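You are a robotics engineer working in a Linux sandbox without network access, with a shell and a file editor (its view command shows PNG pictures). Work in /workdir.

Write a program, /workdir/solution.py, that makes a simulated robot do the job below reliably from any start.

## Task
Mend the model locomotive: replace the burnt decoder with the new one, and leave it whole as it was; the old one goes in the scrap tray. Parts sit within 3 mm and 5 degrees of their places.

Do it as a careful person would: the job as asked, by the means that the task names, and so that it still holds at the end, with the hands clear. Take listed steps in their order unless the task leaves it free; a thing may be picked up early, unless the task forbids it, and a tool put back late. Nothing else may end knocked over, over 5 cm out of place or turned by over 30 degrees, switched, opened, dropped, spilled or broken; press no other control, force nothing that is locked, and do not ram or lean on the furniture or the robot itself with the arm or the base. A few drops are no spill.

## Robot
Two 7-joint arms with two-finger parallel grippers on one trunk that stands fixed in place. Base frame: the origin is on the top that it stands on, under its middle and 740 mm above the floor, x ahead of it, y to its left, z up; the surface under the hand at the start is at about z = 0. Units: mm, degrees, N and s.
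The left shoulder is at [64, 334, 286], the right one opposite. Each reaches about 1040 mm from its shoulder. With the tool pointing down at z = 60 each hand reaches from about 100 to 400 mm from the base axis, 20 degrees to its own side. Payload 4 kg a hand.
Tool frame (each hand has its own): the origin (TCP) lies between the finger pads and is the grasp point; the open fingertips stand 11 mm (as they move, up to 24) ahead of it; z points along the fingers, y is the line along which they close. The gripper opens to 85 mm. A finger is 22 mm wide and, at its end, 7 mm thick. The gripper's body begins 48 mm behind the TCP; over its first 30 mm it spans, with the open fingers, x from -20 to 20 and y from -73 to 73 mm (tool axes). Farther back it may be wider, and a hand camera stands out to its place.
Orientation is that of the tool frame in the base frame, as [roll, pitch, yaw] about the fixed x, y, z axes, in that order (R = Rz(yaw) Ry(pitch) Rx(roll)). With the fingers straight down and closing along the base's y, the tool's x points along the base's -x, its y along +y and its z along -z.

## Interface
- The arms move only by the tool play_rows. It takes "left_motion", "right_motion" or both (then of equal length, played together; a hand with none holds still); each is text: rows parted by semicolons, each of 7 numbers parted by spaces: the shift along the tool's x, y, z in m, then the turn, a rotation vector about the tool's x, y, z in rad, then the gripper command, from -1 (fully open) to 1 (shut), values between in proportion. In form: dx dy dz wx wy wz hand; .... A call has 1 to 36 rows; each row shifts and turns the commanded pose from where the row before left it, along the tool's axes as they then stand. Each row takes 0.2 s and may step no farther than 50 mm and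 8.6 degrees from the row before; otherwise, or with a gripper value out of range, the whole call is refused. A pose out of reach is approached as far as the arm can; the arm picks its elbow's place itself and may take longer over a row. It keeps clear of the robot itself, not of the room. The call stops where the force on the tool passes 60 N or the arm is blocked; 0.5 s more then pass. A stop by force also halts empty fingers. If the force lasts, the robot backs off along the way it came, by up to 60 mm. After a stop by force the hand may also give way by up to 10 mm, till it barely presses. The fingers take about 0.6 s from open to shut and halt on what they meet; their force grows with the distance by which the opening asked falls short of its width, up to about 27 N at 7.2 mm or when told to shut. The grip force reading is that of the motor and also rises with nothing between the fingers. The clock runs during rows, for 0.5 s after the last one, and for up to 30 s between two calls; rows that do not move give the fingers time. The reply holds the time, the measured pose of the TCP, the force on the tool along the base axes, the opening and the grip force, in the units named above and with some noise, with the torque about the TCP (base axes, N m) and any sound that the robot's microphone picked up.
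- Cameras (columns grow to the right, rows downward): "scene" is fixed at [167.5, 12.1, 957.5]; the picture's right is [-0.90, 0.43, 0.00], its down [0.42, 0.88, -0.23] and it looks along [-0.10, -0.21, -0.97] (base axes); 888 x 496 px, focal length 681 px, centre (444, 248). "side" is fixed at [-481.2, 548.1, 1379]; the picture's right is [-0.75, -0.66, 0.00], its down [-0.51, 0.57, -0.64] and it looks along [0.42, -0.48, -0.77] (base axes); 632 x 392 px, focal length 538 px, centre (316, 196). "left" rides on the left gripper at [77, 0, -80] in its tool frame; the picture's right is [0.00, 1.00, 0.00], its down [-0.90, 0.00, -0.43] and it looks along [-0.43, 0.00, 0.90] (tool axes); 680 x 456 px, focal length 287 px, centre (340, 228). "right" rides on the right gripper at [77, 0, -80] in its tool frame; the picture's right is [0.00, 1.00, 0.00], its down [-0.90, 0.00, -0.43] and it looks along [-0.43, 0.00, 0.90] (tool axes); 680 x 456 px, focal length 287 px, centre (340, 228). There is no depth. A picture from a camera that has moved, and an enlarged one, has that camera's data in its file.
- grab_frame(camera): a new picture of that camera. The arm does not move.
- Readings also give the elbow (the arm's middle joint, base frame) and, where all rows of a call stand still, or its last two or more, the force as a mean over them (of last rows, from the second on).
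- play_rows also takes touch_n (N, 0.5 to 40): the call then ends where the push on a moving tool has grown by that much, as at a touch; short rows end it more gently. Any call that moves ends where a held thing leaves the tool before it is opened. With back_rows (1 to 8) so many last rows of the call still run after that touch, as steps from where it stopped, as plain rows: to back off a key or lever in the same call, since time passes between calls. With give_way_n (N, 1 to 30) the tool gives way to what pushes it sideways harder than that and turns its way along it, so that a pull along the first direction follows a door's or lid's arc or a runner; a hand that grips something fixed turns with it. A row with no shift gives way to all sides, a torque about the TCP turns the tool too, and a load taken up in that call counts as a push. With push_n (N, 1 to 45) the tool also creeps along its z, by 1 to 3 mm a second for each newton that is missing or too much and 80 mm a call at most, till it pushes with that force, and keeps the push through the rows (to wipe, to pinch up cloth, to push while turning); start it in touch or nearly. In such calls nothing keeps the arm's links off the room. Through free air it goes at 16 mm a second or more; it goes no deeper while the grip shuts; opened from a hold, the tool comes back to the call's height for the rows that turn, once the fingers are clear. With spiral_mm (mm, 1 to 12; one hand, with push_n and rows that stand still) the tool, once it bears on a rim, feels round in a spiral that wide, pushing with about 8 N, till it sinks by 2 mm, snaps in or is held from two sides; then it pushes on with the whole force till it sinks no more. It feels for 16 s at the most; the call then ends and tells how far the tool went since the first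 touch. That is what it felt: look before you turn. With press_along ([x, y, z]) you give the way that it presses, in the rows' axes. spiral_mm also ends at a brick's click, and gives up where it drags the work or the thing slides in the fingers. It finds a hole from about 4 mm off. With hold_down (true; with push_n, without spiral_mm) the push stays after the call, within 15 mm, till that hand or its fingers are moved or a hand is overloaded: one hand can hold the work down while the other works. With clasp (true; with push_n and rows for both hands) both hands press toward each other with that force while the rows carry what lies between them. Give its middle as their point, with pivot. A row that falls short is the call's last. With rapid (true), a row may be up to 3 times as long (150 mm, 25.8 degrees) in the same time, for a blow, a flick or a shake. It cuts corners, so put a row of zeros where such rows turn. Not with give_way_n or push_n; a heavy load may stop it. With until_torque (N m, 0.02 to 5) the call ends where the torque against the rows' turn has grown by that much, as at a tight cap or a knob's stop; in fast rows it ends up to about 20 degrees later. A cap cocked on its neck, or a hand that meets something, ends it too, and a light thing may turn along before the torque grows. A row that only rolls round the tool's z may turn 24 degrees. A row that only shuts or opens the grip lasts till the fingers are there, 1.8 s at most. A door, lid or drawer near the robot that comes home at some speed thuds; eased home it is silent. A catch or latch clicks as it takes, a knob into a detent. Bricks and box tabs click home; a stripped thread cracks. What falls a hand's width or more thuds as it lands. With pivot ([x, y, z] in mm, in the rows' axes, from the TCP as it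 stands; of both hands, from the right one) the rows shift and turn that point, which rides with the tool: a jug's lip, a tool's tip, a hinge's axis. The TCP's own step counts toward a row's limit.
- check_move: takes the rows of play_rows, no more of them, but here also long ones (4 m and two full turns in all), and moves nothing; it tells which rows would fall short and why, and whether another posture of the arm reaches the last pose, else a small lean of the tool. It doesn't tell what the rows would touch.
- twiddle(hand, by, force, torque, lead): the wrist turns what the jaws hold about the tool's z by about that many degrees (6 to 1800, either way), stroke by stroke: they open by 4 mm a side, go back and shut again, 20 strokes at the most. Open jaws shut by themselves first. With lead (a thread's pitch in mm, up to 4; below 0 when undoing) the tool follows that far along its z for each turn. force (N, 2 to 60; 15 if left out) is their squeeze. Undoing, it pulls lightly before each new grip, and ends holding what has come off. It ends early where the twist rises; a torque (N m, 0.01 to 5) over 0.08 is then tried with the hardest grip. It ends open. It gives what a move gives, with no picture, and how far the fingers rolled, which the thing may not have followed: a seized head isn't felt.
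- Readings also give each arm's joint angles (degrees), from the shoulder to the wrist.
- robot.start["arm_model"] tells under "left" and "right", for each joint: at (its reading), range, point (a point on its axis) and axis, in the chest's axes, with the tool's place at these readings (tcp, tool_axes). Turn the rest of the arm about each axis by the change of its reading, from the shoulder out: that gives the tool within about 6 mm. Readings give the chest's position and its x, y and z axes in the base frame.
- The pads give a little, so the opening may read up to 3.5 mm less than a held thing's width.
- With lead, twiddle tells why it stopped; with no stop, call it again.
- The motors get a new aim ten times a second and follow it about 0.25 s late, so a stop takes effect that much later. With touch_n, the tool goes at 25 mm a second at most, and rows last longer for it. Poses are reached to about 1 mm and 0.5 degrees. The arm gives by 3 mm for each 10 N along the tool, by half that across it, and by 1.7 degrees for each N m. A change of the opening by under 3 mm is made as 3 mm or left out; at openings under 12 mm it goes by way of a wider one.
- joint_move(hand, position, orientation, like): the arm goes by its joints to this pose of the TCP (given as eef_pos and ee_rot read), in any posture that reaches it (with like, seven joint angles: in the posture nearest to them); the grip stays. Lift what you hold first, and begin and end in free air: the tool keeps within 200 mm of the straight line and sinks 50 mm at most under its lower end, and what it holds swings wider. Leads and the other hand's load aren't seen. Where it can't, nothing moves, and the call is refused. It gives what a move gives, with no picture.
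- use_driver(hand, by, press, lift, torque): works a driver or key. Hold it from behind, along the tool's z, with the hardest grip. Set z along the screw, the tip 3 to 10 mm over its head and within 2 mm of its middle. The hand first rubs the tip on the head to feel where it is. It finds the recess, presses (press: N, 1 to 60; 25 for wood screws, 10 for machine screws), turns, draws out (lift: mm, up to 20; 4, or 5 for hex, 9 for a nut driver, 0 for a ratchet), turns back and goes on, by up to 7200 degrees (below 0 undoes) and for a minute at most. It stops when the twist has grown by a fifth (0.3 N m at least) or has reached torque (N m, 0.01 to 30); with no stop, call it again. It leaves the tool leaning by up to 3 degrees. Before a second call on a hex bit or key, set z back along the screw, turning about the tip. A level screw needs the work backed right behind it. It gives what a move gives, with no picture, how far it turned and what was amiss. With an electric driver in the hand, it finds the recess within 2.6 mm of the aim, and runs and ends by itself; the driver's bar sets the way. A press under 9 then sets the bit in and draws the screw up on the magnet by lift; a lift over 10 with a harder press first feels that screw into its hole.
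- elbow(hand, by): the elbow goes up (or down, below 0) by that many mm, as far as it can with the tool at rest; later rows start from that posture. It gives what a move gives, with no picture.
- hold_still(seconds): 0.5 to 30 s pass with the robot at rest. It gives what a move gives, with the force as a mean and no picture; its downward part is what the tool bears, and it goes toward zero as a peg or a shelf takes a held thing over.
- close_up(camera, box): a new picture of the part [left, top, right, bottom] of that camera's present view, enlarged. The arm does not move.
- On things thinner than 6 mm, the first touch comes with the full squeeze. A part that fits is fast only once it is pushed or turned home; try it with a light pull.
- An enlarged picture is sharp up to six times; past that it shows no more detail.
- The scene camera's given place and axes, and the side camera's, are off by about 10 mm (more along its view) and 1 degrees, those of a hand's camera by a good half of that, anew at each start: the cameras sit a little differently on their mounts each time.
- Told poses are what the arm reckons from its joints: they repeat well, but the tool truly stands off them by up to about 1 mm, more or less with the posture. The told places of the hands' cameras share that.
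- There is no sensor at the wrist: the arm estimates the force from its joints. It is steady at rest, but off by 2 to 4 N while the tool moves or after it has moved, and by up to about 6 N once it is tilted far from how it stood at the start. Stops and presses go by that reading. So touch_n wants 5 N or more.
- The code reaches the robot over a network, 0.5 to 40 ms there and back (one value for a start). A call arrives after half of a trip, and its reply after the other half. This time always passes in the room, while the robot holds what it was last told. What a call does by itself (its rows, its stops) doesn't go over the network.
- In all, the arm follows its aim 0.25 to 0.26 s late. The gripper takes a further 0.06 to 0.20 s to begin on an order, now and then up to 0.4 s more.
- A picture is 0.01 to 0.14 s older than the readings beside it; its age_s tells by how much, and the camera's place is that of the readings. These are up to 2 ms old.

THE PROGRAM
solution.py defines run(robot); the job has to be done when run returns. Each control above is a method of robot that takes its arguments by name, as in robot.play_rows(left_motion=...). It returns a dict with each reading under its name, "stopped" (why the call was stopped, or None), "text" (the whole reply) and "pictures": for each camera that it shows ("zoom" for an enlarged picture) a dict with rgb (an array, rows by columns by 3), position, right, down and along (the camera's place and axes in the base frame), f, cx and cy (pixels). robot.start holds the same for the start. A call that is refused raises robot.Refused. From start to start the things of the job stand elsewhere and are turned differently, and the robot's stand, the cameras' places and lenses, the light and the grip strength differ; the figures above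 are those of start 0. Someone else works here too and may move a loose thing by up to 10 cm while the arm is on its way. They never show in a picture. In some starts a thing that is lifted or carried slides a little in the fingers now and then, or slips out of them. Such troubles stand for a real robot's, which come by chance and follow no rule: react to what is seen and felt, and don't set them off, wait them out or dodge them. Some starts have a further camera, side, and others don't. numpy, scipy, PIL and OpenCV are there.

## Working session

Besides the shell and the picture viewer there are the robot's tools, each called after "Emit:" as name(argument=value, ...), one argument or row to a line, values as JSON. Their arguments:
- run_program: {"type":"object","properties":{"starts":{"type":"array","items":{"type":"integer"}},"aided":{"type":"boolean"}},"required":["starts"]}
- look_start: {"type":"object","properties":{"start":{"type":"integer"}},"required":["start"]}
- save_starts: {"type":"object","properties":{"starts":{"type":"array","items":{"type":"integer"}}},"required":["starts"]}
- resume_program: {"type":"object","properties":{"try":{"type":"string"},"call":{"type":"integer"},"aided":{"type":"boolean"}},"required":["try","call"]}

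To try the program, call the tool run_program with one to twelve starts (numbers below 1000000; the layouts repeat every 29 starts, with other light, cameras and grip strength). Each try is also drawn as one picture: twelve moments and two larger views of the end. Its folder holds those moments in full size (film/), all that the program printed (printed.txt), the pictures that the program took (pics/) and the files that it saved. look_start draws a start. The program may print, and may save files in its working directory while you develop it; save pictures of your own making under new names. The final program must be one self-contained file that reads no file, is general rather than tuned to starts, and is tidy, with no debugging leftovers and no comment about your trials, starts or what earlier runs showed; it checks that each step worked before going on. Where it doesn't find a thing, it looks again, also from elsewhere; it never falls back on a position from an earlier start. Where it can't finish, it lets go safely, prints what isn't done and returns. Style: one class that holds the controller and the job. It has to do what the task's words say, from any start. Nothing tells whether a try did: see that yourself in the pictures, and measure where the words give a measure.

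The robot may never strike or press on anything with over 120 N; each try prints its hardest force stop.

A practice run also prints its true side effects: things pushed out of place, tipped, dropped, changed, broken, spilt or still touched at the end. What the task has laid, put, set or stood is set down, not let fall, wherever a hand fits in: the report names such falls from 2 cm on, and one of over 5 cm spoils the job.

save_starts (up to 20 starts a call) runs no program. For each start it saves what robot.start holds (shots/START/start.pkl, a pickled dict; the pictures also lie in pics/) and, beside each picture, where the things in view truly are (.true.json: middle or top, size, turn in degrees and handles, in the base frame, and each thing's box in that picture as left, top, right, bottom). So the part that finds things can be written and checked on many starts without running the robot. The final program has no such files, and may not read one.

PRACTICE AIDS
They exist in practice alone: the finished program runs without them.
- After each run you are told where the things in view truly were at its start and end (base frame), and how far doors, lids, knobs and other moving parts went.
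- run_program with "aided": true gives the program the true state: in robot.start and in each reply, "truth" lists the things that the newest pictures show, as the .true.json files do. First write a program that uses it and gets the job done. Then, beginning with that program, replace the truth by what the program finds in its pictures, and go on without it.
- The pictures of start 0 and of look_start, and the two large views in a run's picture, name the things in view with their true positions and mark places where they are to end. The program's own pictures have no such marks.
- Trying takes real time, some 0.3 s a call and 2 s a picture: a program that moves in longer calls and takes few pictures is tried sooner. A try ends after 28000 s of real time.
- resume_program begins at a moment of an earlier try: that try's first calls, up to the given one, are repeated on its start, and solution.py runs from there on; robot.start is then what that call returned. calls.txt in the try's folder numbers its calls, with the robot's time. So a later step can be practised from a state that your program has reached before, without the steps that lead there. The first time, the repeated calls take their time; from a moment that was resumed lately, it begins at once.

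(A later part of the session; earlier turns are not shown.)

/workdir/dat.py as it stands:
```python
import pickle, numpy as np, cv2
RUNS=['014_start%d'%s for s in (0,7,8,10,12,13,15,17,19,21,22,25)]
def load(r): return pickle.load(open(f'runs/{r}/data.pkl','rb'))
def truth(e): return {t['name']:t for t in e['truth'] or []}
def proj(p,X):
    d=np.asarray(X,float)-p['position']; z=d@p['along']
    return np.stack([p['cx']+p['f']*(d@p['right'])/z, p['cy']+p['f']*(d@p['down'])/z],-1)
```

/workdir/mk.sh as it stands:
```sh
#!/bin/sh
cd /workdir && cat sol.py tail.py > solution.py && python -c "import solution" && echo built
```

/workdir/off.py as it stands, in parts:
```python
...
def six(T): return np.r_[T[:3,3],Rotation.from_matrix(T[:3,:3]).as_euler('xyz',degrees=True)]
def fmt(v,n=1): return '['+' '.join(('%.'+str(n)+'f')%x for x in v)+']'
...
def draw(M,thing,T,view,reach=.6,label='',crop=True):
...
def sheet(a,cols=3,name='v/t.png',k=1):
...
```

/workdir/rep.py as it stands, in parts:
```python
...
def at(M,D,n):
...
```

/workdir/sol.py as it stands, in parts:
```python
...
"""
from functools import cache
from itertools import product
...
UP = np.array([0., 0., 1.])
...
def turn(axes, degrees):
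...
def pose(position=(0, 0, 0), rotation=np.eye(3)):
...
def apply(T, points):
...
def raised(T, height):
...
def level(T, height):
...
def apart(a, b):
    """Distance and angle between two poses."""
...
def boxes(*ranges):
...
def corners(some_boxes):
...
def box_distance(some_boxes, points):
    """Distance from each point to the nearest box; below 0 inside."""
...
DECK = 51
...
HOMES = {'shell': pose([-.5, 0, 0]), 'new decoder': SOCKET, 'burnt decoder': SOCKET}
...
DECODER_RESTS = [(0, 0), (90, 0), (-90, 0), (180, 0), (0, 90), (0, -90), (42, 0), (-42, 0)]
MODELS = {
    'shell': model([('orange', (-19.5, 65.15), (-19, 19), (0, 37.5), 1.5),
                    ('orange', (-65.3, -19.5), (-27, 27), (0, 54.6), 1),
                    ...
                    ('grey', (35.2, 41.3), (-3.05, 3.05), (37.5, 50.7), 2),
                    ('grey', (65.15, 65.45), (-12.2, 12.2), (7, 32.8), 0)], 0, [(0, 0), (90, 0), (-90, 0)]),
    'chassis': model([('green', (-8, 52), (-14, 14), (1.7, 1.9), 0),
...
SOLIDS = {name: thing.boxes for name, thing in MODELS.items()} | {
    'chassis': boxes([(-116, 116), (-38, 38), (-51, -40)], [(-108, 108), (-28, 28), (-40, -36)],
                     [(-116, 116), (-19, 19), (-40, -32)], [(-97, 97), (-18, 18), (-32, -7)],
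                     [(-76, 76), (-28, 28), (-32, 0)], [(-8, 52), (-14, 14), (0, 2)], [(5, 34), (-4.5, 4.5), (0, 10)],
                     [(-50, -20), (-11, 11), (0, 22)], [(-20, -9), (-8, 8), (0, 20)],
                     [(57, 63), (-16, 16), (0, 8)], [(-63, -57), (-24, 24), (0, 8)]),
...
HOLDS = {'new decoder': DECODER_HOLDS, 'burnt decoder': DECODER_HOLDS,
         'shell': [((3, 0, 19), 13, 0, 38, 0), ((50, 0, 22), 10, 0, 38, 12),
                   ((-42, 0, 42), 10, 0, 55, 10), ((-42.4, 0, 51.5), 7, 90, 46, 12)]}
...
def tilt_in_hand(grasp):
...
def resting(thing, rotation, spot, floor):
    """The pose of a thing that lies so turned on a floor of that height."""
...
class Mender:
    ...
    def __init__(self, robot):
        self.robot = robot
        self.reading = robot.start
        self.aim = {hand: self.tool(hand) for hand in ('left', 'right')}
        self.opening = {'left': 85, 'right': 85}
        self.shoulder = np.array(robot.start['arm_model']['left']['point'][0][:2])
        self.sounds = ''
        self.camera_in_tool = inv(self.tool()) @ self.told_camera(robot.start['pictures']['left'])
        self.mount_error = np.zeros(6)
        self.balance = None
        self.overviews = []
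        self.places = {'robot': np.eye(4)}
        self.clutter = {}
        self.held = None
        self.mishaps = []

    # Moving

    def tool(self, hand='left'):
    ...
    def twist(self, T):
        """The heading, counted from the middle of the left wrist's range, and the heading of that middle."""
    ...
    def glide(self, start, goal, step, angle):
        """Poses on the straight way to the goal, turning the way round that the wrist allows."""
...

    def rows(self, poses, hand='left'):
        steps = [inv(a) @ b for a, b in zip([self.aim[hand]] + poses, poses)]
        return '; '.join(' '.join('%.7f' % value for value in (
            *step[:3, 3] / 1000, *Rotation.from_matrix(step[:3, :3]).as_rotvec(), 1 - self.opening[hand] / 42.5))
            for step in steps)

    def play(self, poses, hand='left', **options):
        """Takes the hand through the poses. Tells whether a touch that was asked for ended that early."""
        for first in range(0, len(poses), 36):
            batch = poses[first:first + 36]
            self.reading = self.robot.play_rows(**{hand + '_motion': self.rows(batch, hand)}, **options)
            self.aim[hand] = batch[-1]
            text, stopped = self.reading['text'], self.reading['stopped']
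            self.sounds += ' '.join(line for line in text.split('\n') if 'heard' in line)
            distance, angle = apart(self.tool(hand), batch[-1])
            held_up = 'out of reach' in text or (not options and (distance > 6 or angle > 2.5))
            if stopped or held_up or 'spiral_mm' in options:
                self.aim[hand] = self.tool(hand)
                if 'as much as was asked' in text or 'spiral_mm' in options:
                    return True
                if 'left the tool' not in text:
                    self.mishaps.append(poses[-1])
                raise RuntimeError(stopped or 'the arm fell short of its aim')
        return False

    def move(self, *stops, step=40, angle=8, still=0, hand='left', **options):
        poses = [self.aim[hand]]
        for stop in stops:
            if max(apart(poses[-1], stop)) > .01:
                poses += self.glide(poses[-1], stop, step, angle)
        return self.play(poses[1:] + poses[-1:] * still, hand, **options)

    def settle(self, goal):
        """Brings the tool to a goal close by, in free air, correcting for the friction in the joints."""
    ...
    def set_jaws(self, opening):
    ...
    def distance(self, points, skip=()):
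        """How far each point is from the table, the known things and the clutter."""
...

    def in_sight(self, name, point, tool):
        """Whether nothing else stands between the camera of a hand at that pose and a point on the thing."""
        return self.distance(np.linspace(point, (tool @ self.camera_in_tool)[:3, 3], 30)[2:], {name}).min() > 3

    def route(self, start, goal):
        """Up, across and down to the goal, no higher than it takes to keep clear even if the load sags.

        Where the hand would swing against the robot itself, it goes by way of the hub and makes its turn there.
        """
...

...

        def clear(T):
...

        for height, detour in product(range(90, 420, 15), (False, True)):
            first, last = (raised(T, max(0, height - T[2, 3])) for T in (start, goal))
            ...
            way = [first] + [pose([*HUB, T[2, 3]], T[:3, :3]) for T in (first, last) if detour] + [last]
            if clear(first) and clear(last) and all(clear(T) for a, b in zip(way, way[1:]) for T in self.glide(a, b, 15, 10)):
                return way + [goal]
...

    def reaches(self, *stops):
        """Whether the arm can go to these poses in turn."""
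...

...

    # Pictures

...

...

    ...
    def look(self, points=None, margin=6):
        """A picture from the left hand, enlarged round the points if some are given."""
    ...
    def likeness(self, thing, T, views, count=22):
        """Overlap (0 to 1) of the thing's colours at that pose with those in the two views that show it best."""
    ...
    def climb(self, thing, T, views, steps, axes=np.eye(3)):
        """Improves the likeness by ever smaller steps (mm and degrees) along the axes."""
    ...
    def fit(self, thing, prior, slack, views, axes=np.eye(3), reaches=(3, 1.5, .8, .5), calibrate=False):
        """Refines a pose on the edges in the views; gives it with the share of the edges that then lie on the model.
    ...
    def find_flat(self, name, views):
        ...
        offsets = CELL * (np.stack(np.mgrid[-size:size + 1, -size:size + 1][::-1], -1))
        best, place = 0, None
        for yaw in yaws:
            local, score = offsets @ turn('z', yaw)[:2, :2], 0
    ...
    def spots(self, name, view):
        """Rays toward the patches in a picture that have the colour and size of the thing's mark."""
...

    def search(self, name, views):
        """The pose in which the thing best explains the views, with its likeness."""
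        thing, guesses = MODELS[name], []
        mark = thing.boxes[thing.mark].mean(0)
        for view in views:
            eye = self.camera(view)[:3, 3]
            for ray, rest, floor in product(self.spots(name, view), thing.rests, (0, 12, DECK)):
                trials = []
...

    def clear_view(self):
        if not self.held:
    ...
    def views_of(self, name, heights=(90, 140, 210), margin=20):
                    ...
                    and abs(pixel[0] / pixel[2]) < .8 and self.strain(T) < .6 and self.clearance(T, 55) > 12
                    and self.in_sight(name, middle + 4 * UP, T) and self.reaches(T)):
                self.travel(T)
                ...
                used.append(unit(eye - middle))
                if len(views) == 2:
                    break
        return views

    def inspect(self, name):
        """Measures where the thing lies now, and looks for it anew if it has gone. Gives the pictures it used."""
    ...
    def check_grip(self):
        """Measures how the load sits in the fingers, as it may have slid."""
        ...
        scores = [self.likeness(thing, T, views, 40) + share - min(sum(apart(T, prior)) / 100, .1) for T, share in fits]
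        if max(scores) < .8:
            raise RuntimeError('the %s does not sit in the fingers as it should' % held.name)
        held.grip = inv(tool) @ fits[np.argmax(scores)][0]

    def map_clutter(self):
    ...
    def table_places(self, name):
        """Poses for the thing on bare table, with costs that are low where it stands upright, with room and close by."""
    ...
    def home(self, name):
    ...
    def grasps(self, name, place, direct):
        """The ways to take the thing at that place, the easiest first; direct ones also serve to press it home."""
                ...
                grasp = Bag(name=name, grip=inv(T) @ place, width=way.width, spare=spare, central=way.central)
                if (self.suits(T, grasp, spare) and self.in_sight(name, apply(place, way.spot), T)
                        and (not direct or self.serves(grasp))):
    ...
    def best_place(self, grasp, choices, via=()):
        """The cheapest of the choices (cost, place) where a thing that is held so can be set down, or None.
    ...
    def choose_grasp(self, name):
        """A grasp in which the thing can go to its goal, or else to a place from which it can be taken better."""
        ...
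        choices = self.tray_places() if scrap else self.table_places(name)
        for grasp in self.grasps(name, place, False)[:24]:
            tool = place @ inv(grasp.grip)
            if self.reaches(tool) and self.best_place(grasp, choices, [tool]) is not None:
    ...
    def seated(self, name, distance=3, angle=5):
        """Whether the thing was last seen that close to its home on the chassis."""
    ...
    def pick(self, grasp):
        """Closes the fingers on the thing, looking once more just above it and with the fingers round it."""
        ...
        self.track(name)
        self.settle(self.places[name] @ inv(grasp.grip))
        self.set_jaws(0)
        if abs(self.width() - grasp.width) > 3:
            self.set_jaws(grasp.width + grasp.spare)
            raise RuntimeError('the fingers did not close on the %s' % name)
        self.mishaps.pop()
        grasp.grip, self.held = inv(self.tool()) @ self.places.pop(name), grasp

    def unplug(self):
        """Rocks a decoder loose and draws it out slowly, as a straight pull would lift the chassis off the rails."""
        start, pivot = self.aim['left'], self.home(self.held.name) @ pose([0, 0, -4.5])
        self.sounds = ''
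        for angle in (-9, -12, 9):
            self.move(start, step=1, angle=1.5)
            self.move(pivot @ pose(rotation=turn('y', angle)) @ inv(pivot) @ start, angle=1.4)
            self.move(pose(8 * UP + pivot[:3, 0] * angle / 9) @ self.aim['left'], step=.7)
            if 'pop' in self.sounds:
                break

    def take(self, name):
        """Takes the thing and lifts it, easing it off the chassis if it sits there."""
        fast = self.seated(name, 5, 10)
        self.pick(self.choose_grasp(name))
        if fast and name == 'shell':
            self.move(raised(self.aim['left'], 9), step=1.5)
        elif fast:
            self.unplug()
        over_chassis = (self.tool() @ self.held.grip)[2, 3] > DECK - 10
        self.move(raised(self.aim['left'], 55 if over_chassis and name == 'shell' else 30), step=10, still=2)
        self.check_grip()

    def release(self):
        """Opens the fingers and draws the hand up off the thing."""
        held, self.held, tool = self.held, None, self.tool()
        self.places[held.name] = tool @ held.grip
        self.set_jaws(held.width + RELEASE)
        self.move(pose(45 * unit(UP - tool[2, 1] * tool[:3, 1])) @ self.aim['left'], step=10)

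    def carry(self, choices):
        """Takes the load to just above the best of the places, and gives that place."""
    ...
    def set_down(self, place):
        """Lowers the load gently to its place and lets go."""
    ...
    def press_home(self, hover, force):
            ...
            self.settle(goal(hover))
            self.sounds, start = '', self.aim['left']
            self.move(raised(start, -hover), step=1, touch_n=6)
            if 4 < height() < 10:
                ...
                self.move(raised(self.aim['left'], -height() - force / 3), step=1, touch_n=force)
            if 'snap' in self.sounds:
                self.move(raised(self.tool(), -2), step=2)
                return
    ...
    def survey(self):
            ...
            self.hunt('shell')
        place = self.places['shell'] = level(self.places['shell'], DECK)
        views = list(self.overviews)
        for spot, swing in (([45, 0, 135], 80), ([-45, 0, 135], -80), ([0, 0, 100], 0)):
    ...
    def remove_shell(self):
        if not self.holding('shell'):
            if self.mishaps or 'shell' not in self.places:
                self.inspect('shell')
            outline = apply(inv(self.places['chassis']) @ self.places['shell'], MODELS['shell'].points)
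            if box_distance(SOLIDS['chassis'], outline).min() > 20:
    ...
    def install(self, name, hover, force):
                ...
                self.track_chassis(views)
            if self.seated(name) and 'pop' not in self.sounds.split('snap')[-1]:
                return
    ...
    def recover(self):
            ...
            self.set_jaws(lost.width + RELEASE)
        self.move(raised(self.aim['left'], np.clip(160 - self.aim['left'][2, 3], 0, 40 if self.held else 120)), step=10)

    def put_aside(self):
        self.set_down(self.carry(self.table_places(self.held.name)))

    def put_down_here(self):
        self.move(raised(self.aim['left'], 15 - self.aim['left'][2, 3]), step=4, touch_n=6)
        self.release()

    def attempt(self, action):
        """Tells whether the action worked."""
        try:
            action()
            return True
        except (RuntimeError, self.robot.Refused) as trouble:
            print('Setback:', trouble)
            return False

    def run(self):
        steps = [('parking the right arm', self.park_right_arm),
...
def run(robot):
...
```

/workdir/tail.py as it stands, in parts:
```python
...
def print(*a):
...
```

```bash
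cd /workdir && cp sol.py sol_c.py && cat > ed1.py <<'EOF'
s=open('sol.py').read()
def rep(a,b,n=1):
    global s
    assert s.count(a)==n,(s.count(a),a)
    s=s.replace(a,b)
rep('''from functools import cache''','''import re
from functools import cache''')
rep('''(7, 32.8), 0)], 0, [(0, 0), (90, 0), (-90, 0)]),''','''(7, 32.8), 0)], 0, SHELL_RESTS),''')
rep('''MODELS = {
''','''SHELL_RESTS = [(0, 0), (90, 0), (-90, 0), (0, -90), (180, 6)]
MODELS = {
''')
rep("((3, 0, 19), 13, 0, 38, 0)","((3, 0, 19), 15, 0, 38, 0)")
rep('''        self.sounds = ''
        self.camera_in_tool''','''        self.camera_in_tool''')
rep('''        self.held = None
        self.mishaps = []
''','''        self.held = None
        self.last_taken = None
        self.latched = {'shell': True, 'burnt decoder': True, 'new decoder': False}
        self.mishaps = []
''')
rep('''            self.sounds += ' '.join(line for line in text.split('\\n') if 'heard' in line)
''','''            for sound in re.findall('snap|pop', ' '.join(re.findall('heard.*', text))):
                self.latched[self.last_taken] = sound == 'snap'
''')
rep('''    def in_sight(self, name, point, tool):
        """Whether nothing else stands between the camera of a hand at that pose and a point on the thing."""
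        return self.distance(np.linspace(point, (tool @ self.camera_in_tool)[:3, 3], 30)[2:], {name}).min() > 3

    def route(self, start, goal):''','''    def in_sight(self, name, place, point, tool):
        """Whether nothing else stands between the camera of a hand at that pose and a point of the thing."""
        ray = np.linspace(point, (tool @ self.camera_in_tool)[:3, 3], 30)[2:]
        return self.distance(ray[box_distance(SOLIDS[name], apply(inv(place), ray)) > 0], {name}).min() > 3

    def route(self, start, goal, detours=(False, True)):''')
rep('''product(range(90, 420, 15), (False, True)):''','''product(range(90, 420, 15), detours):''')
a=s.index('    def reaches(self, *stops):'); b=s.index('    # Pictures')
s=s[:a]+'''    def way(self, *stops):
        """The corners of a way to these poses in turn that the arm can follow, or None."""
        if any(abs(self.twist(stop)[0]) > 168 for stop in stops):
            return None
        for detours in ((False, True), (True,)):
            way = [self.aim['left']]
            try:
                for stop in stops:
                    way += self.route(way[-1], stop, detours)
                verdict = self.robot.check_move(left_motion=self.rows(self.poses(way, 300, 70, 1)))['text']
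            except (RuntimeError, self.robot.Refused):
                break
            if 'every row is in reach' in verdict:
                return way
            if 'would meet' not in verdict:
                break
        return None

    def travel(self, goal):
        way = self.way(goal) or self.route(self.aim['left'], goal)
        self.move(*way, step=25 if self.held else 40, angle=6 if self.held else 8, still=2)

'''+s[b:]
rep('''    def move(self, *stops, step=40, angle=8, still=0, hand='left', **options):
        poses = [self.aim[hand]]
        for stop in stops:
            if max(apart(poses[-1], stop)) > .01:
                poses += self.glide(poses[-1], stop, step, angle)
        return self.play(poses[1:] + poses[-1:] * still, hand, **options)
''','''    def move(self, *stops, step=40, angle=8, still=0, hand='left', **options):
        return self.play(self.poses([self.aim[hand], *stops], step, angle, still), hand, **options)
''')
rep('''    def rows(self, poses, hand='left'):''','''    def poses(self, way, step, angle, still):
        """A pose for each row along the way, with so many rows at rest at its end."""
        legs = [(a, b) for a, b in zip(way, way[1:]) if max(apart(a, b)) > .01]
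        return [T for a, b in legs for T in self.glide(a, b, step, angle)] + [way[-1]] * still

    def rows(self, poses, hand='left'):''')
rep('''all(clear(T) for a, b in zip(way, way[1:]) for T in self.glide(a, b, 15, 10))''','''all(clear(T) for T in self.poses(way, 15, 10, 0))''')
s=s.replace('self.reaches(','self.way(')
rep('''self.in_sight(name, middle + 4 * UP, T)''','''self.in_sight(name, place, middle + 4 * UP, T)''')
rep('''self.in_sight(name, apply(place, way.spot), T)''','''self.in_sight(name, place, apply(place, way.spot), T)''')
rep('''                if len(views) == 2:
                    break
        return views
''','''                if len(views) == 2:
                    break
        return views or [self.look()]
''')
rep('''        if max(scores) < .8:
            raise RuntimeError('the %s does not sit in the fingers as it should' % held.name)
        held.grip = inv(tool) @ fits[np.argmax(scores)][0]
''','''        if max(scores) > .8:
            held.grip = inv(tool) @ fits[np.argmax(scores)][0]
        if max(scores) <= .8 or np.any(np.greater(apart(held.grip, held.first_grip), (4 + size / 20, 12))):
            held.loose = True
            raise RuntimeError('the %s has slid in the fingers' % held.name)
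''')
rep('''        for grasp in self.grasps(name, place, False)[:24]:
''','''        for grasp in [grasp for grasp in self.grasps(name, place, False) if grasp.central or not self.latched[name]][:24]:
''')
rep('''        self.settle(self.places[name] @ inv(grasp.grip))
        self.set_jaws(0)
''','''        self.settle(self.places[name] @ inv(grasp.grip))
        self.last_taken = name
        self.set_jaws(0)
''')
rep('''        grasp.grip, self.held = inv(self.tool()) @ self.places.pop(name), grasp
''','''        grasp.grip = grasp.first_grip = inv(self.tool()) @ self.places.pop(name)
        self.held, grasp.loose = grasp, False
''')
a=s.index('    def unplug(self):'); b=s.index('    def release(self):')
s=s[:a]+'''    def unplug(self):
        """Draws the load slowly off the chassis till it pops.

        A decoder is rocked loose first, as a straight pull would lift the chassis off the rails.
        """
        name, start = self.held.name, self.aim['left']
        pivot = self.home(name) @ pose([0, 0, -4.5])
        for angle in (0, -2, 2) if name == 'shell' else (-9, -12, 9):
            rocked = pivot @ pose(rotation=turn('y', angle)) @ inv(pivot) @ start
            self.move(rocked, angle=1.4)
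            self.move(pose(8.5 * UP + pivot[:3, 0] * angle / 9) @ rocked, step=1 if name == 'shell' else .7)
            if not self.latched[name]:
                return
            self.move(start, step=1, angle=1.5)
        self.mishaps.append(start)
        self.release()
        raise RuntimeError('the %s did not come loose' % name)

    def take(self, name):
        """Takes the thing and lifts it, easing it off the chassis if it sits there."""
        fast = self.seated(name, 5, 10)
        self.latched[name] &= fast
        self.pick(self.choose_grasp(name))
        if fast:
            self.unplug()
        over_chassis = (self.tool() @ self.held.grip)[2, 3] > DECK - 10
        self.move(raised(self.aim['left'], 55 if over_chassis and name == 'shell' else 30), step=10, still=2)
        self.check_grip()

'''+s[b:]
rep('''            self.sounds, start = '', self.aim['left']
''','''            start = self.aim['left']
''')
rep('''            if 'snap' in self.sounds:
''','''            if self.latched[name]:
''')
rep('''            if self.mishaps or 'shell' not in self.places:
                self.inspect('shell')
''','''            self.inspect('shell')
''')
rep('''if self.seated(name) and 'pop' not in self.sounds.split('snap')[-1]:''','''if self.seated(name) and self.latched[name]:''')
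rep('''0, 40 if self.held else 120)), step=10)

    def put_aside(self):
        self.set_down(self.carry(self.table_places(self.held.name)))
''','''0, 40 if self.held else 120)), step=10)
        if self.held and self.held.loose:
            self.put_aside()

    def put_aside(self):
        """Lowers the load onto bare table close by, which sets it level again if it hangs askew, and lets go."""
        held = self.held
        here = self.tool() @ held.grip
        choices = [(cost + apart(place, here)[0] / 10, place) for cost, place in self.table_places(held.name)]
        for grip in (held.grip, held.first_grip):
            place = self.best_place(Bag(**vars(held) | {'grip': grip}), choices)
            if place is not None:
                tool = place @ inv(grip)
                self.travel(raised(tool, np.ptp(MODELS[held.name].corners) / 2))
                self.move(raised(tool, -1), step=3, still=1, touch_n=10)
                self.release()
                return
        raise RuntimeError('there is no room for the %s' % held.name)
''')
open('sol.py','w').write(s)
EOF
python ed1.py && ./mk.sh && grep -n "sounds\|reaches(" sol.py; cat rep.py; cat x3.py; ./lg.sh '025*13' 'left the tool' 30
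```

```text
built
# replay helpers on dev.pkl
from off import *
import glob
def run(name):
    r=glob.glob('runs/'+name)[0]; D=pickle.load(open(r+'/dev.pkl','rb')); M=mender(); M.balance=D['balance']; return M,D
def getview(D,i,held=None):
    v=dict(D['views'][i]); v['rgb']=cv2.GaussianBlur(cv2.imdecode(np.frombuffer(v['raw'],np.uint8),1).astype(np.float32),(0,0),1); v['masks']={}
    if 'screens' not in v:
        v['screens']={'fingers':(v['tool'],v['fingers'])}
        if held: v['screens'][held['name']]=(v['tool']@held['grip'],MODELS[held['name']].boxes+[[-1],[1]])
    v['tool']=v['screens']['fingers'][0]; return Bag(**v)
def at(M,D,n):
    e=D['events'][n]; M.mount_error=e['mount'].copy(); M.places={'robot':np.eye(4),**e['places']}; M.held=e['held'] and Bag(**e['held'])
    vs=[getview(D,i,e['held']) for i in e['views']]; T=vs[-1].tool
    M.reading={'left_eef_pos':T[:3,3],'left_ee_rot':six(T)[3:],'left_gripper_width':M.held.width if M.held else 54}; M.aim['left']=T
    if 'clutter' in D: M.clutter=D['clutter'] if isinstance(D['clutter'],dict) else {75:D['clutter']}
    return e,vs

def run(robot):
    M=Mender(robot)
    def show(t): _print(t,M.reading['right_elbow'],M.reading['right_joint angles'],M.reading['right_wrist_force'])
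    M.move(pose((350,-420,470),facing(180)),hand='right'); show('a')
    for h in (200,220,240):
        M.play([pose((350,-420,470),facing(h-20+5*i)) for i in range(1,5)],'right')
    show('b')
    for i in range(2):
        M.reading=robot.elbow(hand='right',by=150); show('e')
 35   t72 p24 [216.1 -64.3 180.1] [-179.8 -0.3 -64.2] F[-1.2 0.3 0.2] w0.0  stopped in row 12 (left hand): the held thing left the tool
## Setback: stopped in row 12 (left hand): the held thing left the tool
E11 search shell [163.1 -68.3 25.5 94.9 1.5 1.8] v[9, 10, 11] like 0.74 cpu 4 tr[165, -79, 31] y-179.0 t90
E12 search shell [166.8 -106.1 27.9 -86.0 -1.0 0.7] v[12, 13] like 0.67 cpu 3 tr[165, -79, 31] y-179.0 t90
E13 search shell [166.6 -70.3 31.6 90.2 -6.8 1.1] v[14, 15] like 0.67 cpu 3 tr[165, -79, 31] y-179.0 t90
E14 search shell [167.1 -106.3 28.6 -86.5 0.2 0.7] v[16, 17] like 0.68 cpu 3 tr[165, -79, 31] y-179.0 t90
E15 search shell [166.6 -70.1 31.6 90.7 -6.9 1.1] v[18, 19] like 0.66 cpu 3 tr[165, -79, 31] y-179.0 t90
E16 search shell [167.6 -107.3 30.2 -90.0 -0.7 1.1] v[20, 21] like 0.68 cpu 4 tr[165, -79, 31] y-179.0 t90
## Setback: the shell could not be made out
 80   check row 2, 3 (row 2: joint 4 at its end (1 is at the shoulder); short by 14.0 mm and 6.0 degrees
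 81   check row 2, 3 (row 2: joint 4 at its end (1 is at the shoulder); short by 27.0 mm and 14.0 degrees
## Setback: the shell lies so that the hand cannot take it
 86   check row 2, 3 (row 2: joint 4 at its end (1 is at the shoulder); short by 14.0 mm and 6.0 degrees
 87   check row 2, 3 (row 2: joint 4 at its end (1 is at the shoulder); short by 27.0 mm and 14.0 degrees
## Setback: the shell lies so that the hand cannot take it
 92   check row 2, 3 (row 2: joint 4 at its end (1 is at the shoulder); short by 14.0 mm and 6.0 degrees
 93   check row 2, 3 (row 2: joint 4 at its end (1 is at the shoulder); short by 27.0 mm and 14.0 degrees
## Setback: the shell lies so that the hand cannot take it
 98   check row 2, 3 (row 2: joint 4 at its end (1 is at the shoulder); short by 14.0 mm and 6.0 degrees
 99   check row 2, 3 (row 2: joint 4 at its end (1 is at the shoulder); short by 27.0 mm and 14.0 degrees
## Setback: the shell lies so that the hand cannot take it
## Not done: taking the shell off; putting the burnt in the scrap tray; plugging the new decoder in; putting the shell back on
```

```bash
cd /workdir && cat > ed2.py <<'EOF'
s=open('sol.py').read()
def rep(a,b,n=1):
    global s
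    assert s.count(a)==n,(s.count(a),a)
    s=s.replace(a,b)
rep('''            self.inspect('shell')
            outline''','''            self.inspect('shell')
            if self.latched['shell']:
                self.places['chassis'] = level(self.places['shell'], DECK) @ inv(HOMES['shell'])
            outline''')
rep('''        mark = thing.boxes[thing.mark].mean(0)
''','''        marked = thing.boxes[np.equal(thing.colours, thing.colours[thing.mark])]
        mark = np.average(marked.mean(1), axis=0, weights=np.ptp(marked, axis=1).prod(1))
''')
open('sol.py','w').write(s)
EOF
python ed2.py; cat off.py | head -30; cat > t20.py <<'EOF'
from rep import *
import time
M,D=run('025_start13')
for n in (11,12,13,14):
    e,vs=at(M,D,n); M.places.pop('shell',None)
    t=time.time(); T,l=M.search('shell',vs); print(n,six(T).round(1),round(l,2),round(time.time()-t,1), apply(T,[0,0,28]).round())
EOF
python t20.py
```

```text
# offline harness on the collected pictures
import sys, time, pickle, numpy as np, cv2
from dat import load, truth, RUNS
from sol import *
def six(T): return np.r_[T[:3,3],Rotation.from_matrix(T[:3,:3]).as_euler('xyz',degrees=True)]
def fmt(v,n=1): return '['+' '.join(('%.'+str(n)+'f')%x for x in v)+']'
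START=pickle.load(open('shots/0/start.pkl','rb'))
def mender(): return Mender(Bag(start=START,Refused=ValueError))
def V(M,e): M.reading=e['o']; M.aim['left']=M.tool(); return M.view(e['pic'])
def draw(M,thing,T,view,reach=.6,label='',crop=True):
    im=np.ascontiguousarray(view.rgb[:,:,::-1].clip(0,255).astype(np.uint8)); m=M.match_edges(thing,T,view,reach)
    local=inv(M.camera(view))@T; allp=project(view,local,thing.corners)[0]; k=1;o=np.zeros(2)
    if crop:
        lo,hi=allp.min(0).clip(0,view.size),allp.max(0).clip(0,view.size); c=(lo+hi)/2; k=max(1,min(4,(view.size/(hi-lo+60)).min())); o=c-view.size/k/2
    im=cv2.warpAffine(im,np.array([[k,0,-o[0]*k],[0,k,-o[1]*k]],float),(680,456),flags=cv2.INTER_CUBIC)
    P=lambda u:tuple(int(round(a*8)) for a in np.clip((u-o)*k,-3000,3000))
    for b in allp.reshape(-1,8,2):
        for i in range(8):
            for j in (1,2,4):
                if not i&j: cv2.line(im,P(b[i]),P(b[i|j]),(0,255,0),1,cv2.LINE_AA,3)
    if m:
        for p in m.pixels: cv2.circle(im,P(p),9,(255,0,255),-1,cv2.LINE_AA,3)
    cv2.putText(im,label,(5,20),0,.6,(0,255,255),2); return im
def sheet(a,cols=3,name='v/t.png',k=1):
    a=list(a)
    while len(a)%cols: a.append(a[0]*0)
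    cv2.imwrite(name,cv2.resize(np.vstack([np.hstack(a[i:i+cols]) for i in range(0,len(a),cols)]),None,fx=k,fy=k,interpolation=cv2.INTER_AREA))
11 [ 164.8  -85.1   52.   177.3   -0.5 -173.4] 0.82 4.3 [164. -84.  24.]
12 [ 163.6  -88.6   48.1  179.8   -2.  -178.3] 0.72 3.0 [163. -89.  20.]
13 [ 164.5 -107.7   31.    89.7   -0.3 -178.8] 0.78 3.2 [164. -80.  31.]
14 [ 163.6  -70.4   31.1  -89.8   -0.5 -178.8] 0.7 2.9 [164. -98.  31.]
```

```bash
cd /workdir && cat > t20.py <<'EOF'
from rep import *
import time
M,D=run('025_start13'); thing=MODELS['shell']; ims=[]
for n in (11,12,13,14):
    e,vs=at(M,D,n); M.places.pop('shell',None); out=[]
    for rest in thing.rests[:3]+thing.rests[4:]:
        for yaw in (0,180):
            R=turn('z',yaw)@rest; T=resting(thing,R,(0,0),2); T[:2,3]=np.array([165,-82])-(R@[0,0,28])[:2]
            stride=11
            T=M.climb(thing,T,vs,[stride]*3+[0,0,8])
            for _ in range(2): T,share=M.fit(thing,T,[4,4,4,3,3,6],vs,reaches=(stride,stride/2,.8))
            l=M.likeness(thing,T,vs,40); out.append((l+share/3,l,share,T))
    out.sort(key=lambda o:-o[0])
    for o in out[:4]: print(n,fmt(o[:3],2),fmt(six(o[3])))
    if n in(12,13):
        ims+=[draw(M,thing,out[0][3],v) for v in vs[-2:]]
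sheet(ims,2,k=.8)
EOF
python t20.py
```

```text
11 [1.11 0.86 0.74] [164.1 -106.1 29.2 84.8 -1.9 -178.3]
11 [1.03 0.82 0.63] [164.4 -84.8 53.8 179.0 0.4 -173.4]
11 [0.92 0.78 0.43] [162.1 -66.6 24.4 -90.1 -1.6 -176.7]
11 [0.87 0.73 0.42] [166.2 -68.9 32.2 95.0 -6.1 0.9]
12 [1.07 0.78 0.86] [164.4 -107.9 31.3 90.4 -0.3 -178.8]
12 [0.81 0.73 0.21] [164.0 -84.5 52.7 -179.2 0.9 -172.7]
12 [0.80 0.72 0.25] [157.3 -63.9 20.1 -90.7 -11.4 -172.0]
12 [0.77 0.67 0.29] [166.9 -106.2 28.1 -86.2 -1.0 0.7]
13 [1.09 0.80 0.87] [164.5 -107.7 31.0 89.7 -0.3 -178.8]
13 [0.83 0.73 0.32] [164.1 -84.8 54.3 178.9 2.7 -174.0]
13 [0.77 0.68 0.26] [166.6 -70.3 31.6 90.2 -6.7 1.1]
13 [0.76 0.68 0.25] [155.3 -65.3 12.6 -83.0 -10.9 -175.6]
14 [1.09 0.80 0.86] [164.4 -107.9 31.5 90.2 -0.2 -178.8]
14 [0.86 0.72 0.41] [163.5 -70.4 31.1 -89.8 -0.6 -178.8]
14 [0.81 0.73 0.24] [164.2 -84.5 53.5 179.1 1.5 -172.4]
14 [0.79 0.68 0.33] [166.9 -106.3 28.5 -86.8 1.4 0.8]
```

View /workdir/v/t.png

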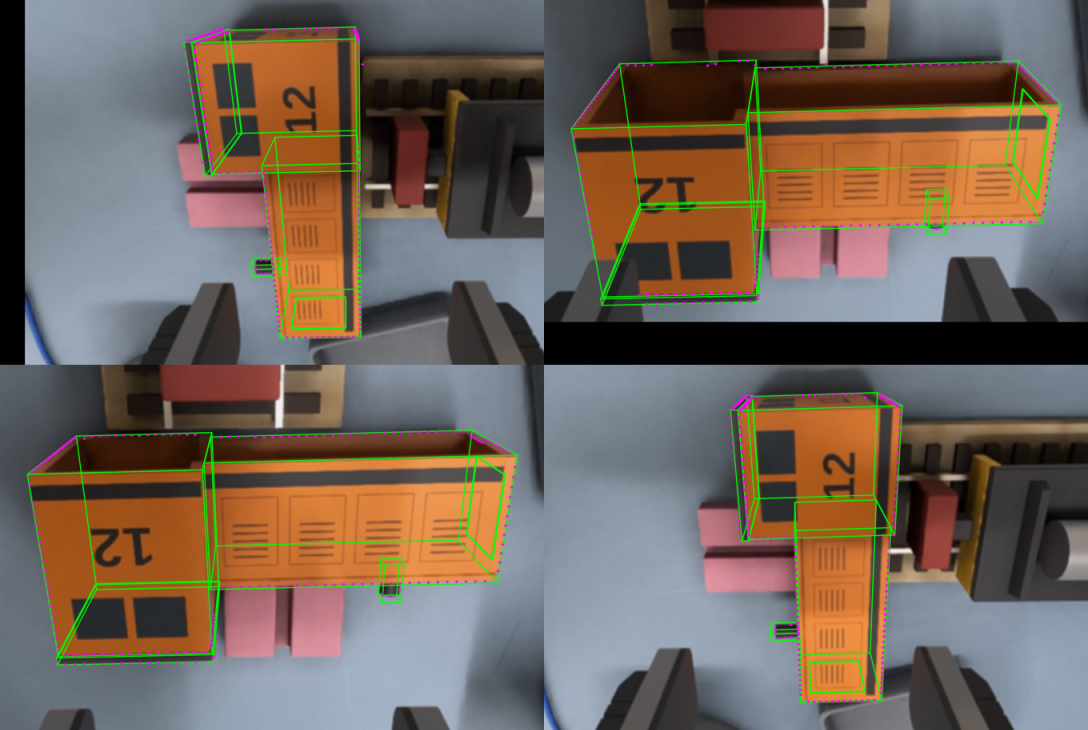

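```bash
cd /workdir && cat > ed3.py <<'EOF'
s=open('sol.py').read()
def rep(a,b,n=1):
    global s
    assert s.count(a)==n,(s.count(a),a)
    s=s.replace(a,b)
a=s.index("        best, place = 0, None\n        stride"); b=s.index("    def clear_view")
s=s[:a]+'''        if not guesses:
            return None, 0
        best = max((self.refine(thing, T, views) for T in guesses), key=lambda fit: fit.score)
        if best.share < .7 and best.likeness > .3:
            middle, heading = (thing.corners.min(0) + thing.corners.max(0)) / 2, level(best.place, 0)[:3, :3]
            others = [pose(apply(best.place, middle), heading @ turn('z', flip) @ rest) @ pose(-middle)
                      for rest, flip in product(thing.rests, (0, 180))]
            best = max([best] + [self.refine(thing, T, views) for T in others], key=lambda fit: fit.score)
        return best.place, best.likeness

'''+s[b:]
rep('''    def search(self, name, views):
        """The pose in which the thing best explains the views, with its likeness."""
''','''    def refine(self, thing, T, views):
        stride = np.ptp(thing.corners) / 12
        T = self.climb(thing, T, views, [stride, stride, stride, 0, 0, 8])
        for _ in range(2):
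            T, share = self.fit(thing, T, [4, 4, 4, 3, 3, 6], views, reaches=(stride, stride / 2, .8))
        likeness = self.likeness(thing, T, views, 40)
        return Bag(place=T, share=share, likeness=likeness, score=likeness + share / 3)

    def search(self, name, views):
        """The pose in which the thing best explains the views, with its likeness.

        Where the edges fit poorly, the other ways of lying on the same spot are tried as well.
        """
''')
open('sol.py','w').write(s)
EOF
python ed3.py; cat > t20.py <<'EOF'
from rep import *
import time
M,D=run('025_start13')
for n in (11,12,13,14):
    e,vs=at(M,D,n); M.places.pop('shell',None)
    t=time.time(); T,l=M.search('shell',vs); print(n,six(T).round(1),round(l,2),round(time.time()-t,1), apply(T,[0,0,28]).round())
for name in ('shell','new decoder'):
  if name=='shell':
    M.places['shell']=T
    g=M.grasps('shell',T,False); print(len(g))
    for x in g[:8]: print(x.width,round(x.cost,1),six(T@inv(x.grip)).round(),round(tilt_in_hand(x)), M.twist(T@inv(x.grip))[0].round())
EOF
python t20.py; cat > t21.py <<'EOF'
# replay all search events of some runs, compare with the logged results
from rep import *
import sys,time
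for r in sys.argv[1:]:
    M,D=run(r)
    for n,e in enumerate(D['events']):
        if e['what']=='search' and e['T'] is not None:
            e,vs=at(M,D,n)
            t=time.process_time(); T,l=M.search(e['name'],vs); d=apart(T,e['T']) if T is not None else (99,99)
            print(r,n,e['name'],'like %.2f cpu %.0f diff %.1f %.1f'%(l,time.process_time()-t,*d), fmt(six(T)) if max(d)>3 else '')
EOF
python t21.py 025_start16 025_start19 025_start10
```

```text
11 [ 164.1 -106.1   29.1   84.8   -1.9 -178.3] 0.86 10.3 [163. -78.  32.]
12 [ 164.4 -107.9   31.4   90.4   -0.3 -178.8] 0.78 6.5 [164. -80.  31.]
13 [ 164.5 -107.7   31.    89.7   -0.3 -178.8] 0.8 3.2 [164. -80.  31.]
14 [ 164.4 -107.9   31.5   90.2   -0.2 -178.8] 0.8 6.8 [164. -80.  31.]
5
46 23.1 [206. -48.  43. 180. -30. -89.] 60 -15.0
46 23.4 [206. -51.  45. 180. -20. -89.] 70 -15.0
46 23.4 [206. -46.  42. 180. -40. -89.] 50 -15.0
46 24.4 [206. -53.  45. 180. -10. -89.] 80 -15.0
46 32.1 [206. -45.  44. 180. -50. -88.] 40 -15.0
025_start16 1 shell like 0.80 cpu 10 diff 0.8 1.1 
025_start16 7 new decoder like 0.58 cpu 4 diff 0.0 0.0 
025_start16 11 shell like 0.84 cpu 4 diff 0.6 0.2 
025_start16 12 shell like 0.82 cpu 4 diff 0.0 0.0 
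025_start16 13 burnt decoder like 0.26 cpu 0 diff 0.0 0.0 
025_start16 14 burnt decoder like 0.31 cpu 13 diff 0.0 0.0 
025_start16 15 burnt decoder like 0.29 cpu 4 diff 0.0 0.0 
025_start16 16 burnt decoder like 0.31 cpu 11 diff 0.7 1.6 
025_start16 17 burnt decoder like 0.26 cpu 0 diff 0.0 0.0 
025_start16 18 burnt decoder like 0.39 cpu 11 diff 1.3 8.1 [182.4 -145.9 10.3 -0.0 0.2 87.8]
025_start16 20 burnt decoder like 0.39 cpu 8 diff 1.3 7.1 [183.5 -145.2 8.3 -0.0 0.1 88.5]
025_start16 22 burnt decoder like 0.30 cpu 4 diff 0.0 0.0 
025_start16 23 burnt decoder like 0.34 cpu 12 diff 0.9 8.0 [183.7 -145.1 9.2 -0.0 0.2 87.0]
025_start16 26 burnt decoder like 0.31 cpu 13 diff 0.0 0.0 
025_start16 27 burnt decoder like 0.29 cpu 4 diff 0.0 0.0 
025_start16 28 burnt decoder like 0.33 cpu 13 diff 0.0 0.0 
025_start16 30 burnt decoder like 0.35 cpu 8 diff 2.7 0.4 
025_start16 32 burnt decoder like 0.34 cpu 12 diff 0.0 0.0 
025_start16 34 burnt decoder like 0.35 cpu 12 diff 0.3 0.5 
025_start16 37 burnt decoder like 0.38 cpu 13 diff 0.8 0.4 
025_start16 39 burnt decoder like 0.30 cpu 0 diff 0.0 0.0 
025_start16 40 burnt decoder like 0.35 cpu 9 diff 0.0 0.0 
025_start16 42 burnt decoder like 0.36 cpu 12 diff 1.1 0.5 
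025_start16 44 burnt decoder like 0.35 cpu 12 diff 0.4 0.9 
025_start16 47 burnt decoder like 0.30 cpu 1 diff 0.0 0.0 
025_start16 48 burnt decoder like 0.32 cpu 8 diff 0.0 0.0 
025_start16 50 burnt decoder like 0.29 cpu 0 diff 0.0 0.0 
025_start16 51 burnt decoder like 0.28 cpu 1 diff 0.0 0.0 
025_start16 52 burnt decoder like 0.32 cpu 11 diff 2.7 3.2 [178.4 -178.0 64.1 -0.5 -0.6 89.0]
025_start16 53 burnt decoder like 0.25 cpu 0 diff 0.0 0.0 
025_start16 54 burnt decoder like 0.32 cpu 10 diff 0.0 2.2 
025_start16 55 burnt decoder like 0.28 cpu 1 diff 0.0 0.0 
025_start16 56 burnt decoder like 0.31 cpu 6 diff 0.0 0.0 
025_start16 57 burnt decoder like 0.28 cpu 1 diff 0.0 0.0 
025_start16 58 burnt decoder like 0.28 cpu 1 diff 0.0 0.0 
025_start16 59 burnt decoder like 0.32 cpu 15 diff 0.0 0.0 
025_start16 60 burnt decoder like 0.28 cpu 1 diff 0.0 0.0 
025_start16 61 burnt decoder like 0.31 cpu 14 diff 0.0 0.0 
025_start16 62 burnt decoder like 0.31 cpu 10 diff 0.0 0.0 
025_start16 63 burnt decoder like 0.28 cpu 1 diff 0.0 0.0 
025_start16 64 burnt decoder like 0.39 cpu 13 diff 0.0 0.0 
025_start16 66 burnt decoder like 0.35 cpu 8 diff 0.1 0.1 
025_start16 68 burnt decoder like 0.33 cpu 12 diff 0.3 0.1 
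025_start16 70 burnt decoder like 0.39 cpu 12 diff 2.5 8.1 [181.8 -145.9 8.2 -0.1 0.2 87.8]
025_start19 1 shell like 0.80 cpu 11 diff 0.5 0.3 
025_start19 7 new decoder like 0.67 cpu 14 diff 0.7 2.6 
025_start19 12 burnt decoder like 0.76 cpu 12 diff 0.0 0.0 
025_start19 19 burnt decoder like 0.81 cpu 4 diff 0.0 0.0 
025_start19 20 new decoder like 0.84 cpu 3 diff 0.0 0.0 
025_start19 27 new decoder like 0.89 cpu 4 diff 0.0 0.0 
025_start19 29 shell like 0.88 cpu 4 diff 0.0 0.0 
025_start19 36 shell like 0.92 cpu 4 diff 0.0 0.0 
025_start10 1 shell like 0.73 cpu 12 diff 36.1 6.9 [181.4 -231.1 8.1 0.4 -7.2 -92.7]
025_start10 7 new decoder like 0.60 cpu 4 diff 0.0 0.0 
025_start10 12 burnt decoder like 0.82 cpu 5 diff 0.0 0.0 
025_start10 19 burnt decoder like 0.84 cpu 4 diff 0.0 0.0 
025_start10 20 new decoder like 0.86 cpu 3 diff 0.0 0.0 
025_start10 27 new decoder like 0.90 cpu 4 diff 0.0 0.0 
025_start10 29 shell like 0.74 cpu 4 diff 0.0 0.0 
025_start10 36 shell like 0.89 cpu 3 diff 0.0 0.0 
```

```bash
cd /workdir && cat > ed4.py <<'EOF'
s=open('sol.py').read()
def rep(a,b,n=1):
    global s
    assert s.count(a)==n,(s.count(a),a)
    s=s.replace(a,b)
rep('''        mark = np.average(marked.mean(1), axis=0, weights=np.ptp(marked, axis=1).prod(1))
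''','''        mark = np.average(marked.mean(1), axis=0, weights=np.ptp(marked, axis=1).prod(1))
        on_rails = name == 'chassis' or (name == 'shell' and self.latched[name])
        rests, floors = (thing.rests[:1], [DECK]) if on_rails else (thing.rests, [0, 12, DECK])
''')
rep("product(self.spots(name, view), thing.rests, (0, 12, DECK))","product(self.spots(name, view), rests, floors)")
rep("for rest, flip in product(thing.rests, (0, 180))]","for rest, flip in product(rests, (0, 180))]")
rep('''        place = self.places['shell'] = level(self.places['shell'], DECK)
''','''        place = self.climb(MODELS['shell'], level(self.places['shell'], DECK), self.overviews, [8, 8, 0, 0, 0, 4])
        self.places['shell'] = place
''')
open('sol.py','w').write(s)
EOF
python ed4.py; cat > t22.py <<'EOF'
from rep import *
import sys,time
for r in sorted(glob.glob('runs/02[0-5]_start*')):
    try: M,D=run(r[5:]); n=[i for i,e in enumerate(D['events']) if e['what']=='search'][0]
    except Exception as x: continue
    e,vs=at(M,D,n); M.places.pop('shell',None); M.mount_error=np.zeros(6)
    t=time.process_time(); T,l=M.search('shell',vs); P=M.climb(MODELS['shell'], level(T, DECK), vs, [8, 8, 0, 0, 0, 4])
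    print(r[5:],'%.2f cpu %.0f'%(l,time.process_time()-t),fmt(six(T)),fmt(six(P)))
EOF
python t22.py; ./mk.sh
```

```text
020_start10 0.74 cpu 4 [181.1 -233.1 5.5 -0.9 -9.0 -92.1] [189.1 -225.1 51.0 0.0 0.0 -91.1]
020_start13 0.85 cpu 3 [181.0 -225.6 46.0 1.1 -3.2 -89.6] [183.0 -221.6 51.0 0.0 0.0 -89.6]
020_start14 0.80 cpu 4 [184.1 -213.9 48.4 -1.0 -1.5 -89.7] [186.1 -221.9 51.0 0.0 0.0 -89.7]
020_start15 0.85 cpu 4 [183.7 -217.3 78.2 3.9 1.0 -89.5] [183.7 -219.3 51.0 0.0 0.0 -87.5]
020_start16 0.81 cpu 4 [179.8 -211.5 65.4 -2.4 5.6 -90.6] [179.8 -219.5 51.0 0.0 0.0 -89.6]
020_start19 0.81 cpu 4 [182.9 -234.0 37.2 1.4 -9.2 -90.0] [184.9 -224.0 51.0 0.0 0.0 -91.0]
020_start7 0.83 cpu 4 [176.4 -225.3 61.2 1.7 -1.1 -90.3] [176.4 -223.3 51.0 0.0 0.0 -91.3]
025_start10 0.74 cpu 4 [186.2 -213.2 44.1 -0.6 -0.1 -89.7] [188.2 -213.2 51.0 0.0 0.0 -91.7]
025_start13 0.85 cpu 3 [181.2 -225.6 46.1 1.7 -3.5 -89.7] [179.2 -223.6 51.0 0.0 0.0 -91.7]
025_start14 0.78 cpu 4 [184.6 -213.1 46.8 -0.3 -0.3 -90.6] [184.6 -217.1 51.0 0.0 0.0 -89.6]
025_start15 0.82 cpu 4 [180.8 -216.0 82.1 -1.4 1.7 -90.0] [184.8 -220.0 51.0 0.0 0.0 -92.0]
025_start16 0.80 cpu 4 [182.0 -212.1 68.0 0.3 4.6 -91.4] [180.0 -218.1 51.0 0.0 0.0 -90.4]
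025_start19 0.80 cpu 4 [182.2 -230.9 34.5 0.6 -5.9 -90.0] [184.2 -222.9 51.0 0.0 0.0 -91.0]
025_start6 0.71 cpu 4 [185.3 -210.8 60.8 -3.1 -0.6 -90.6] [187.3 -212.8 51.0 0.0 0.0 -90.6]
025_start7 0.83 cpu 4 [176.3 -224.8 61.5 1.7 -1.0 -90.3] [176.3 -222.8 51.0 0.0 0.0 -90.3]
built
```

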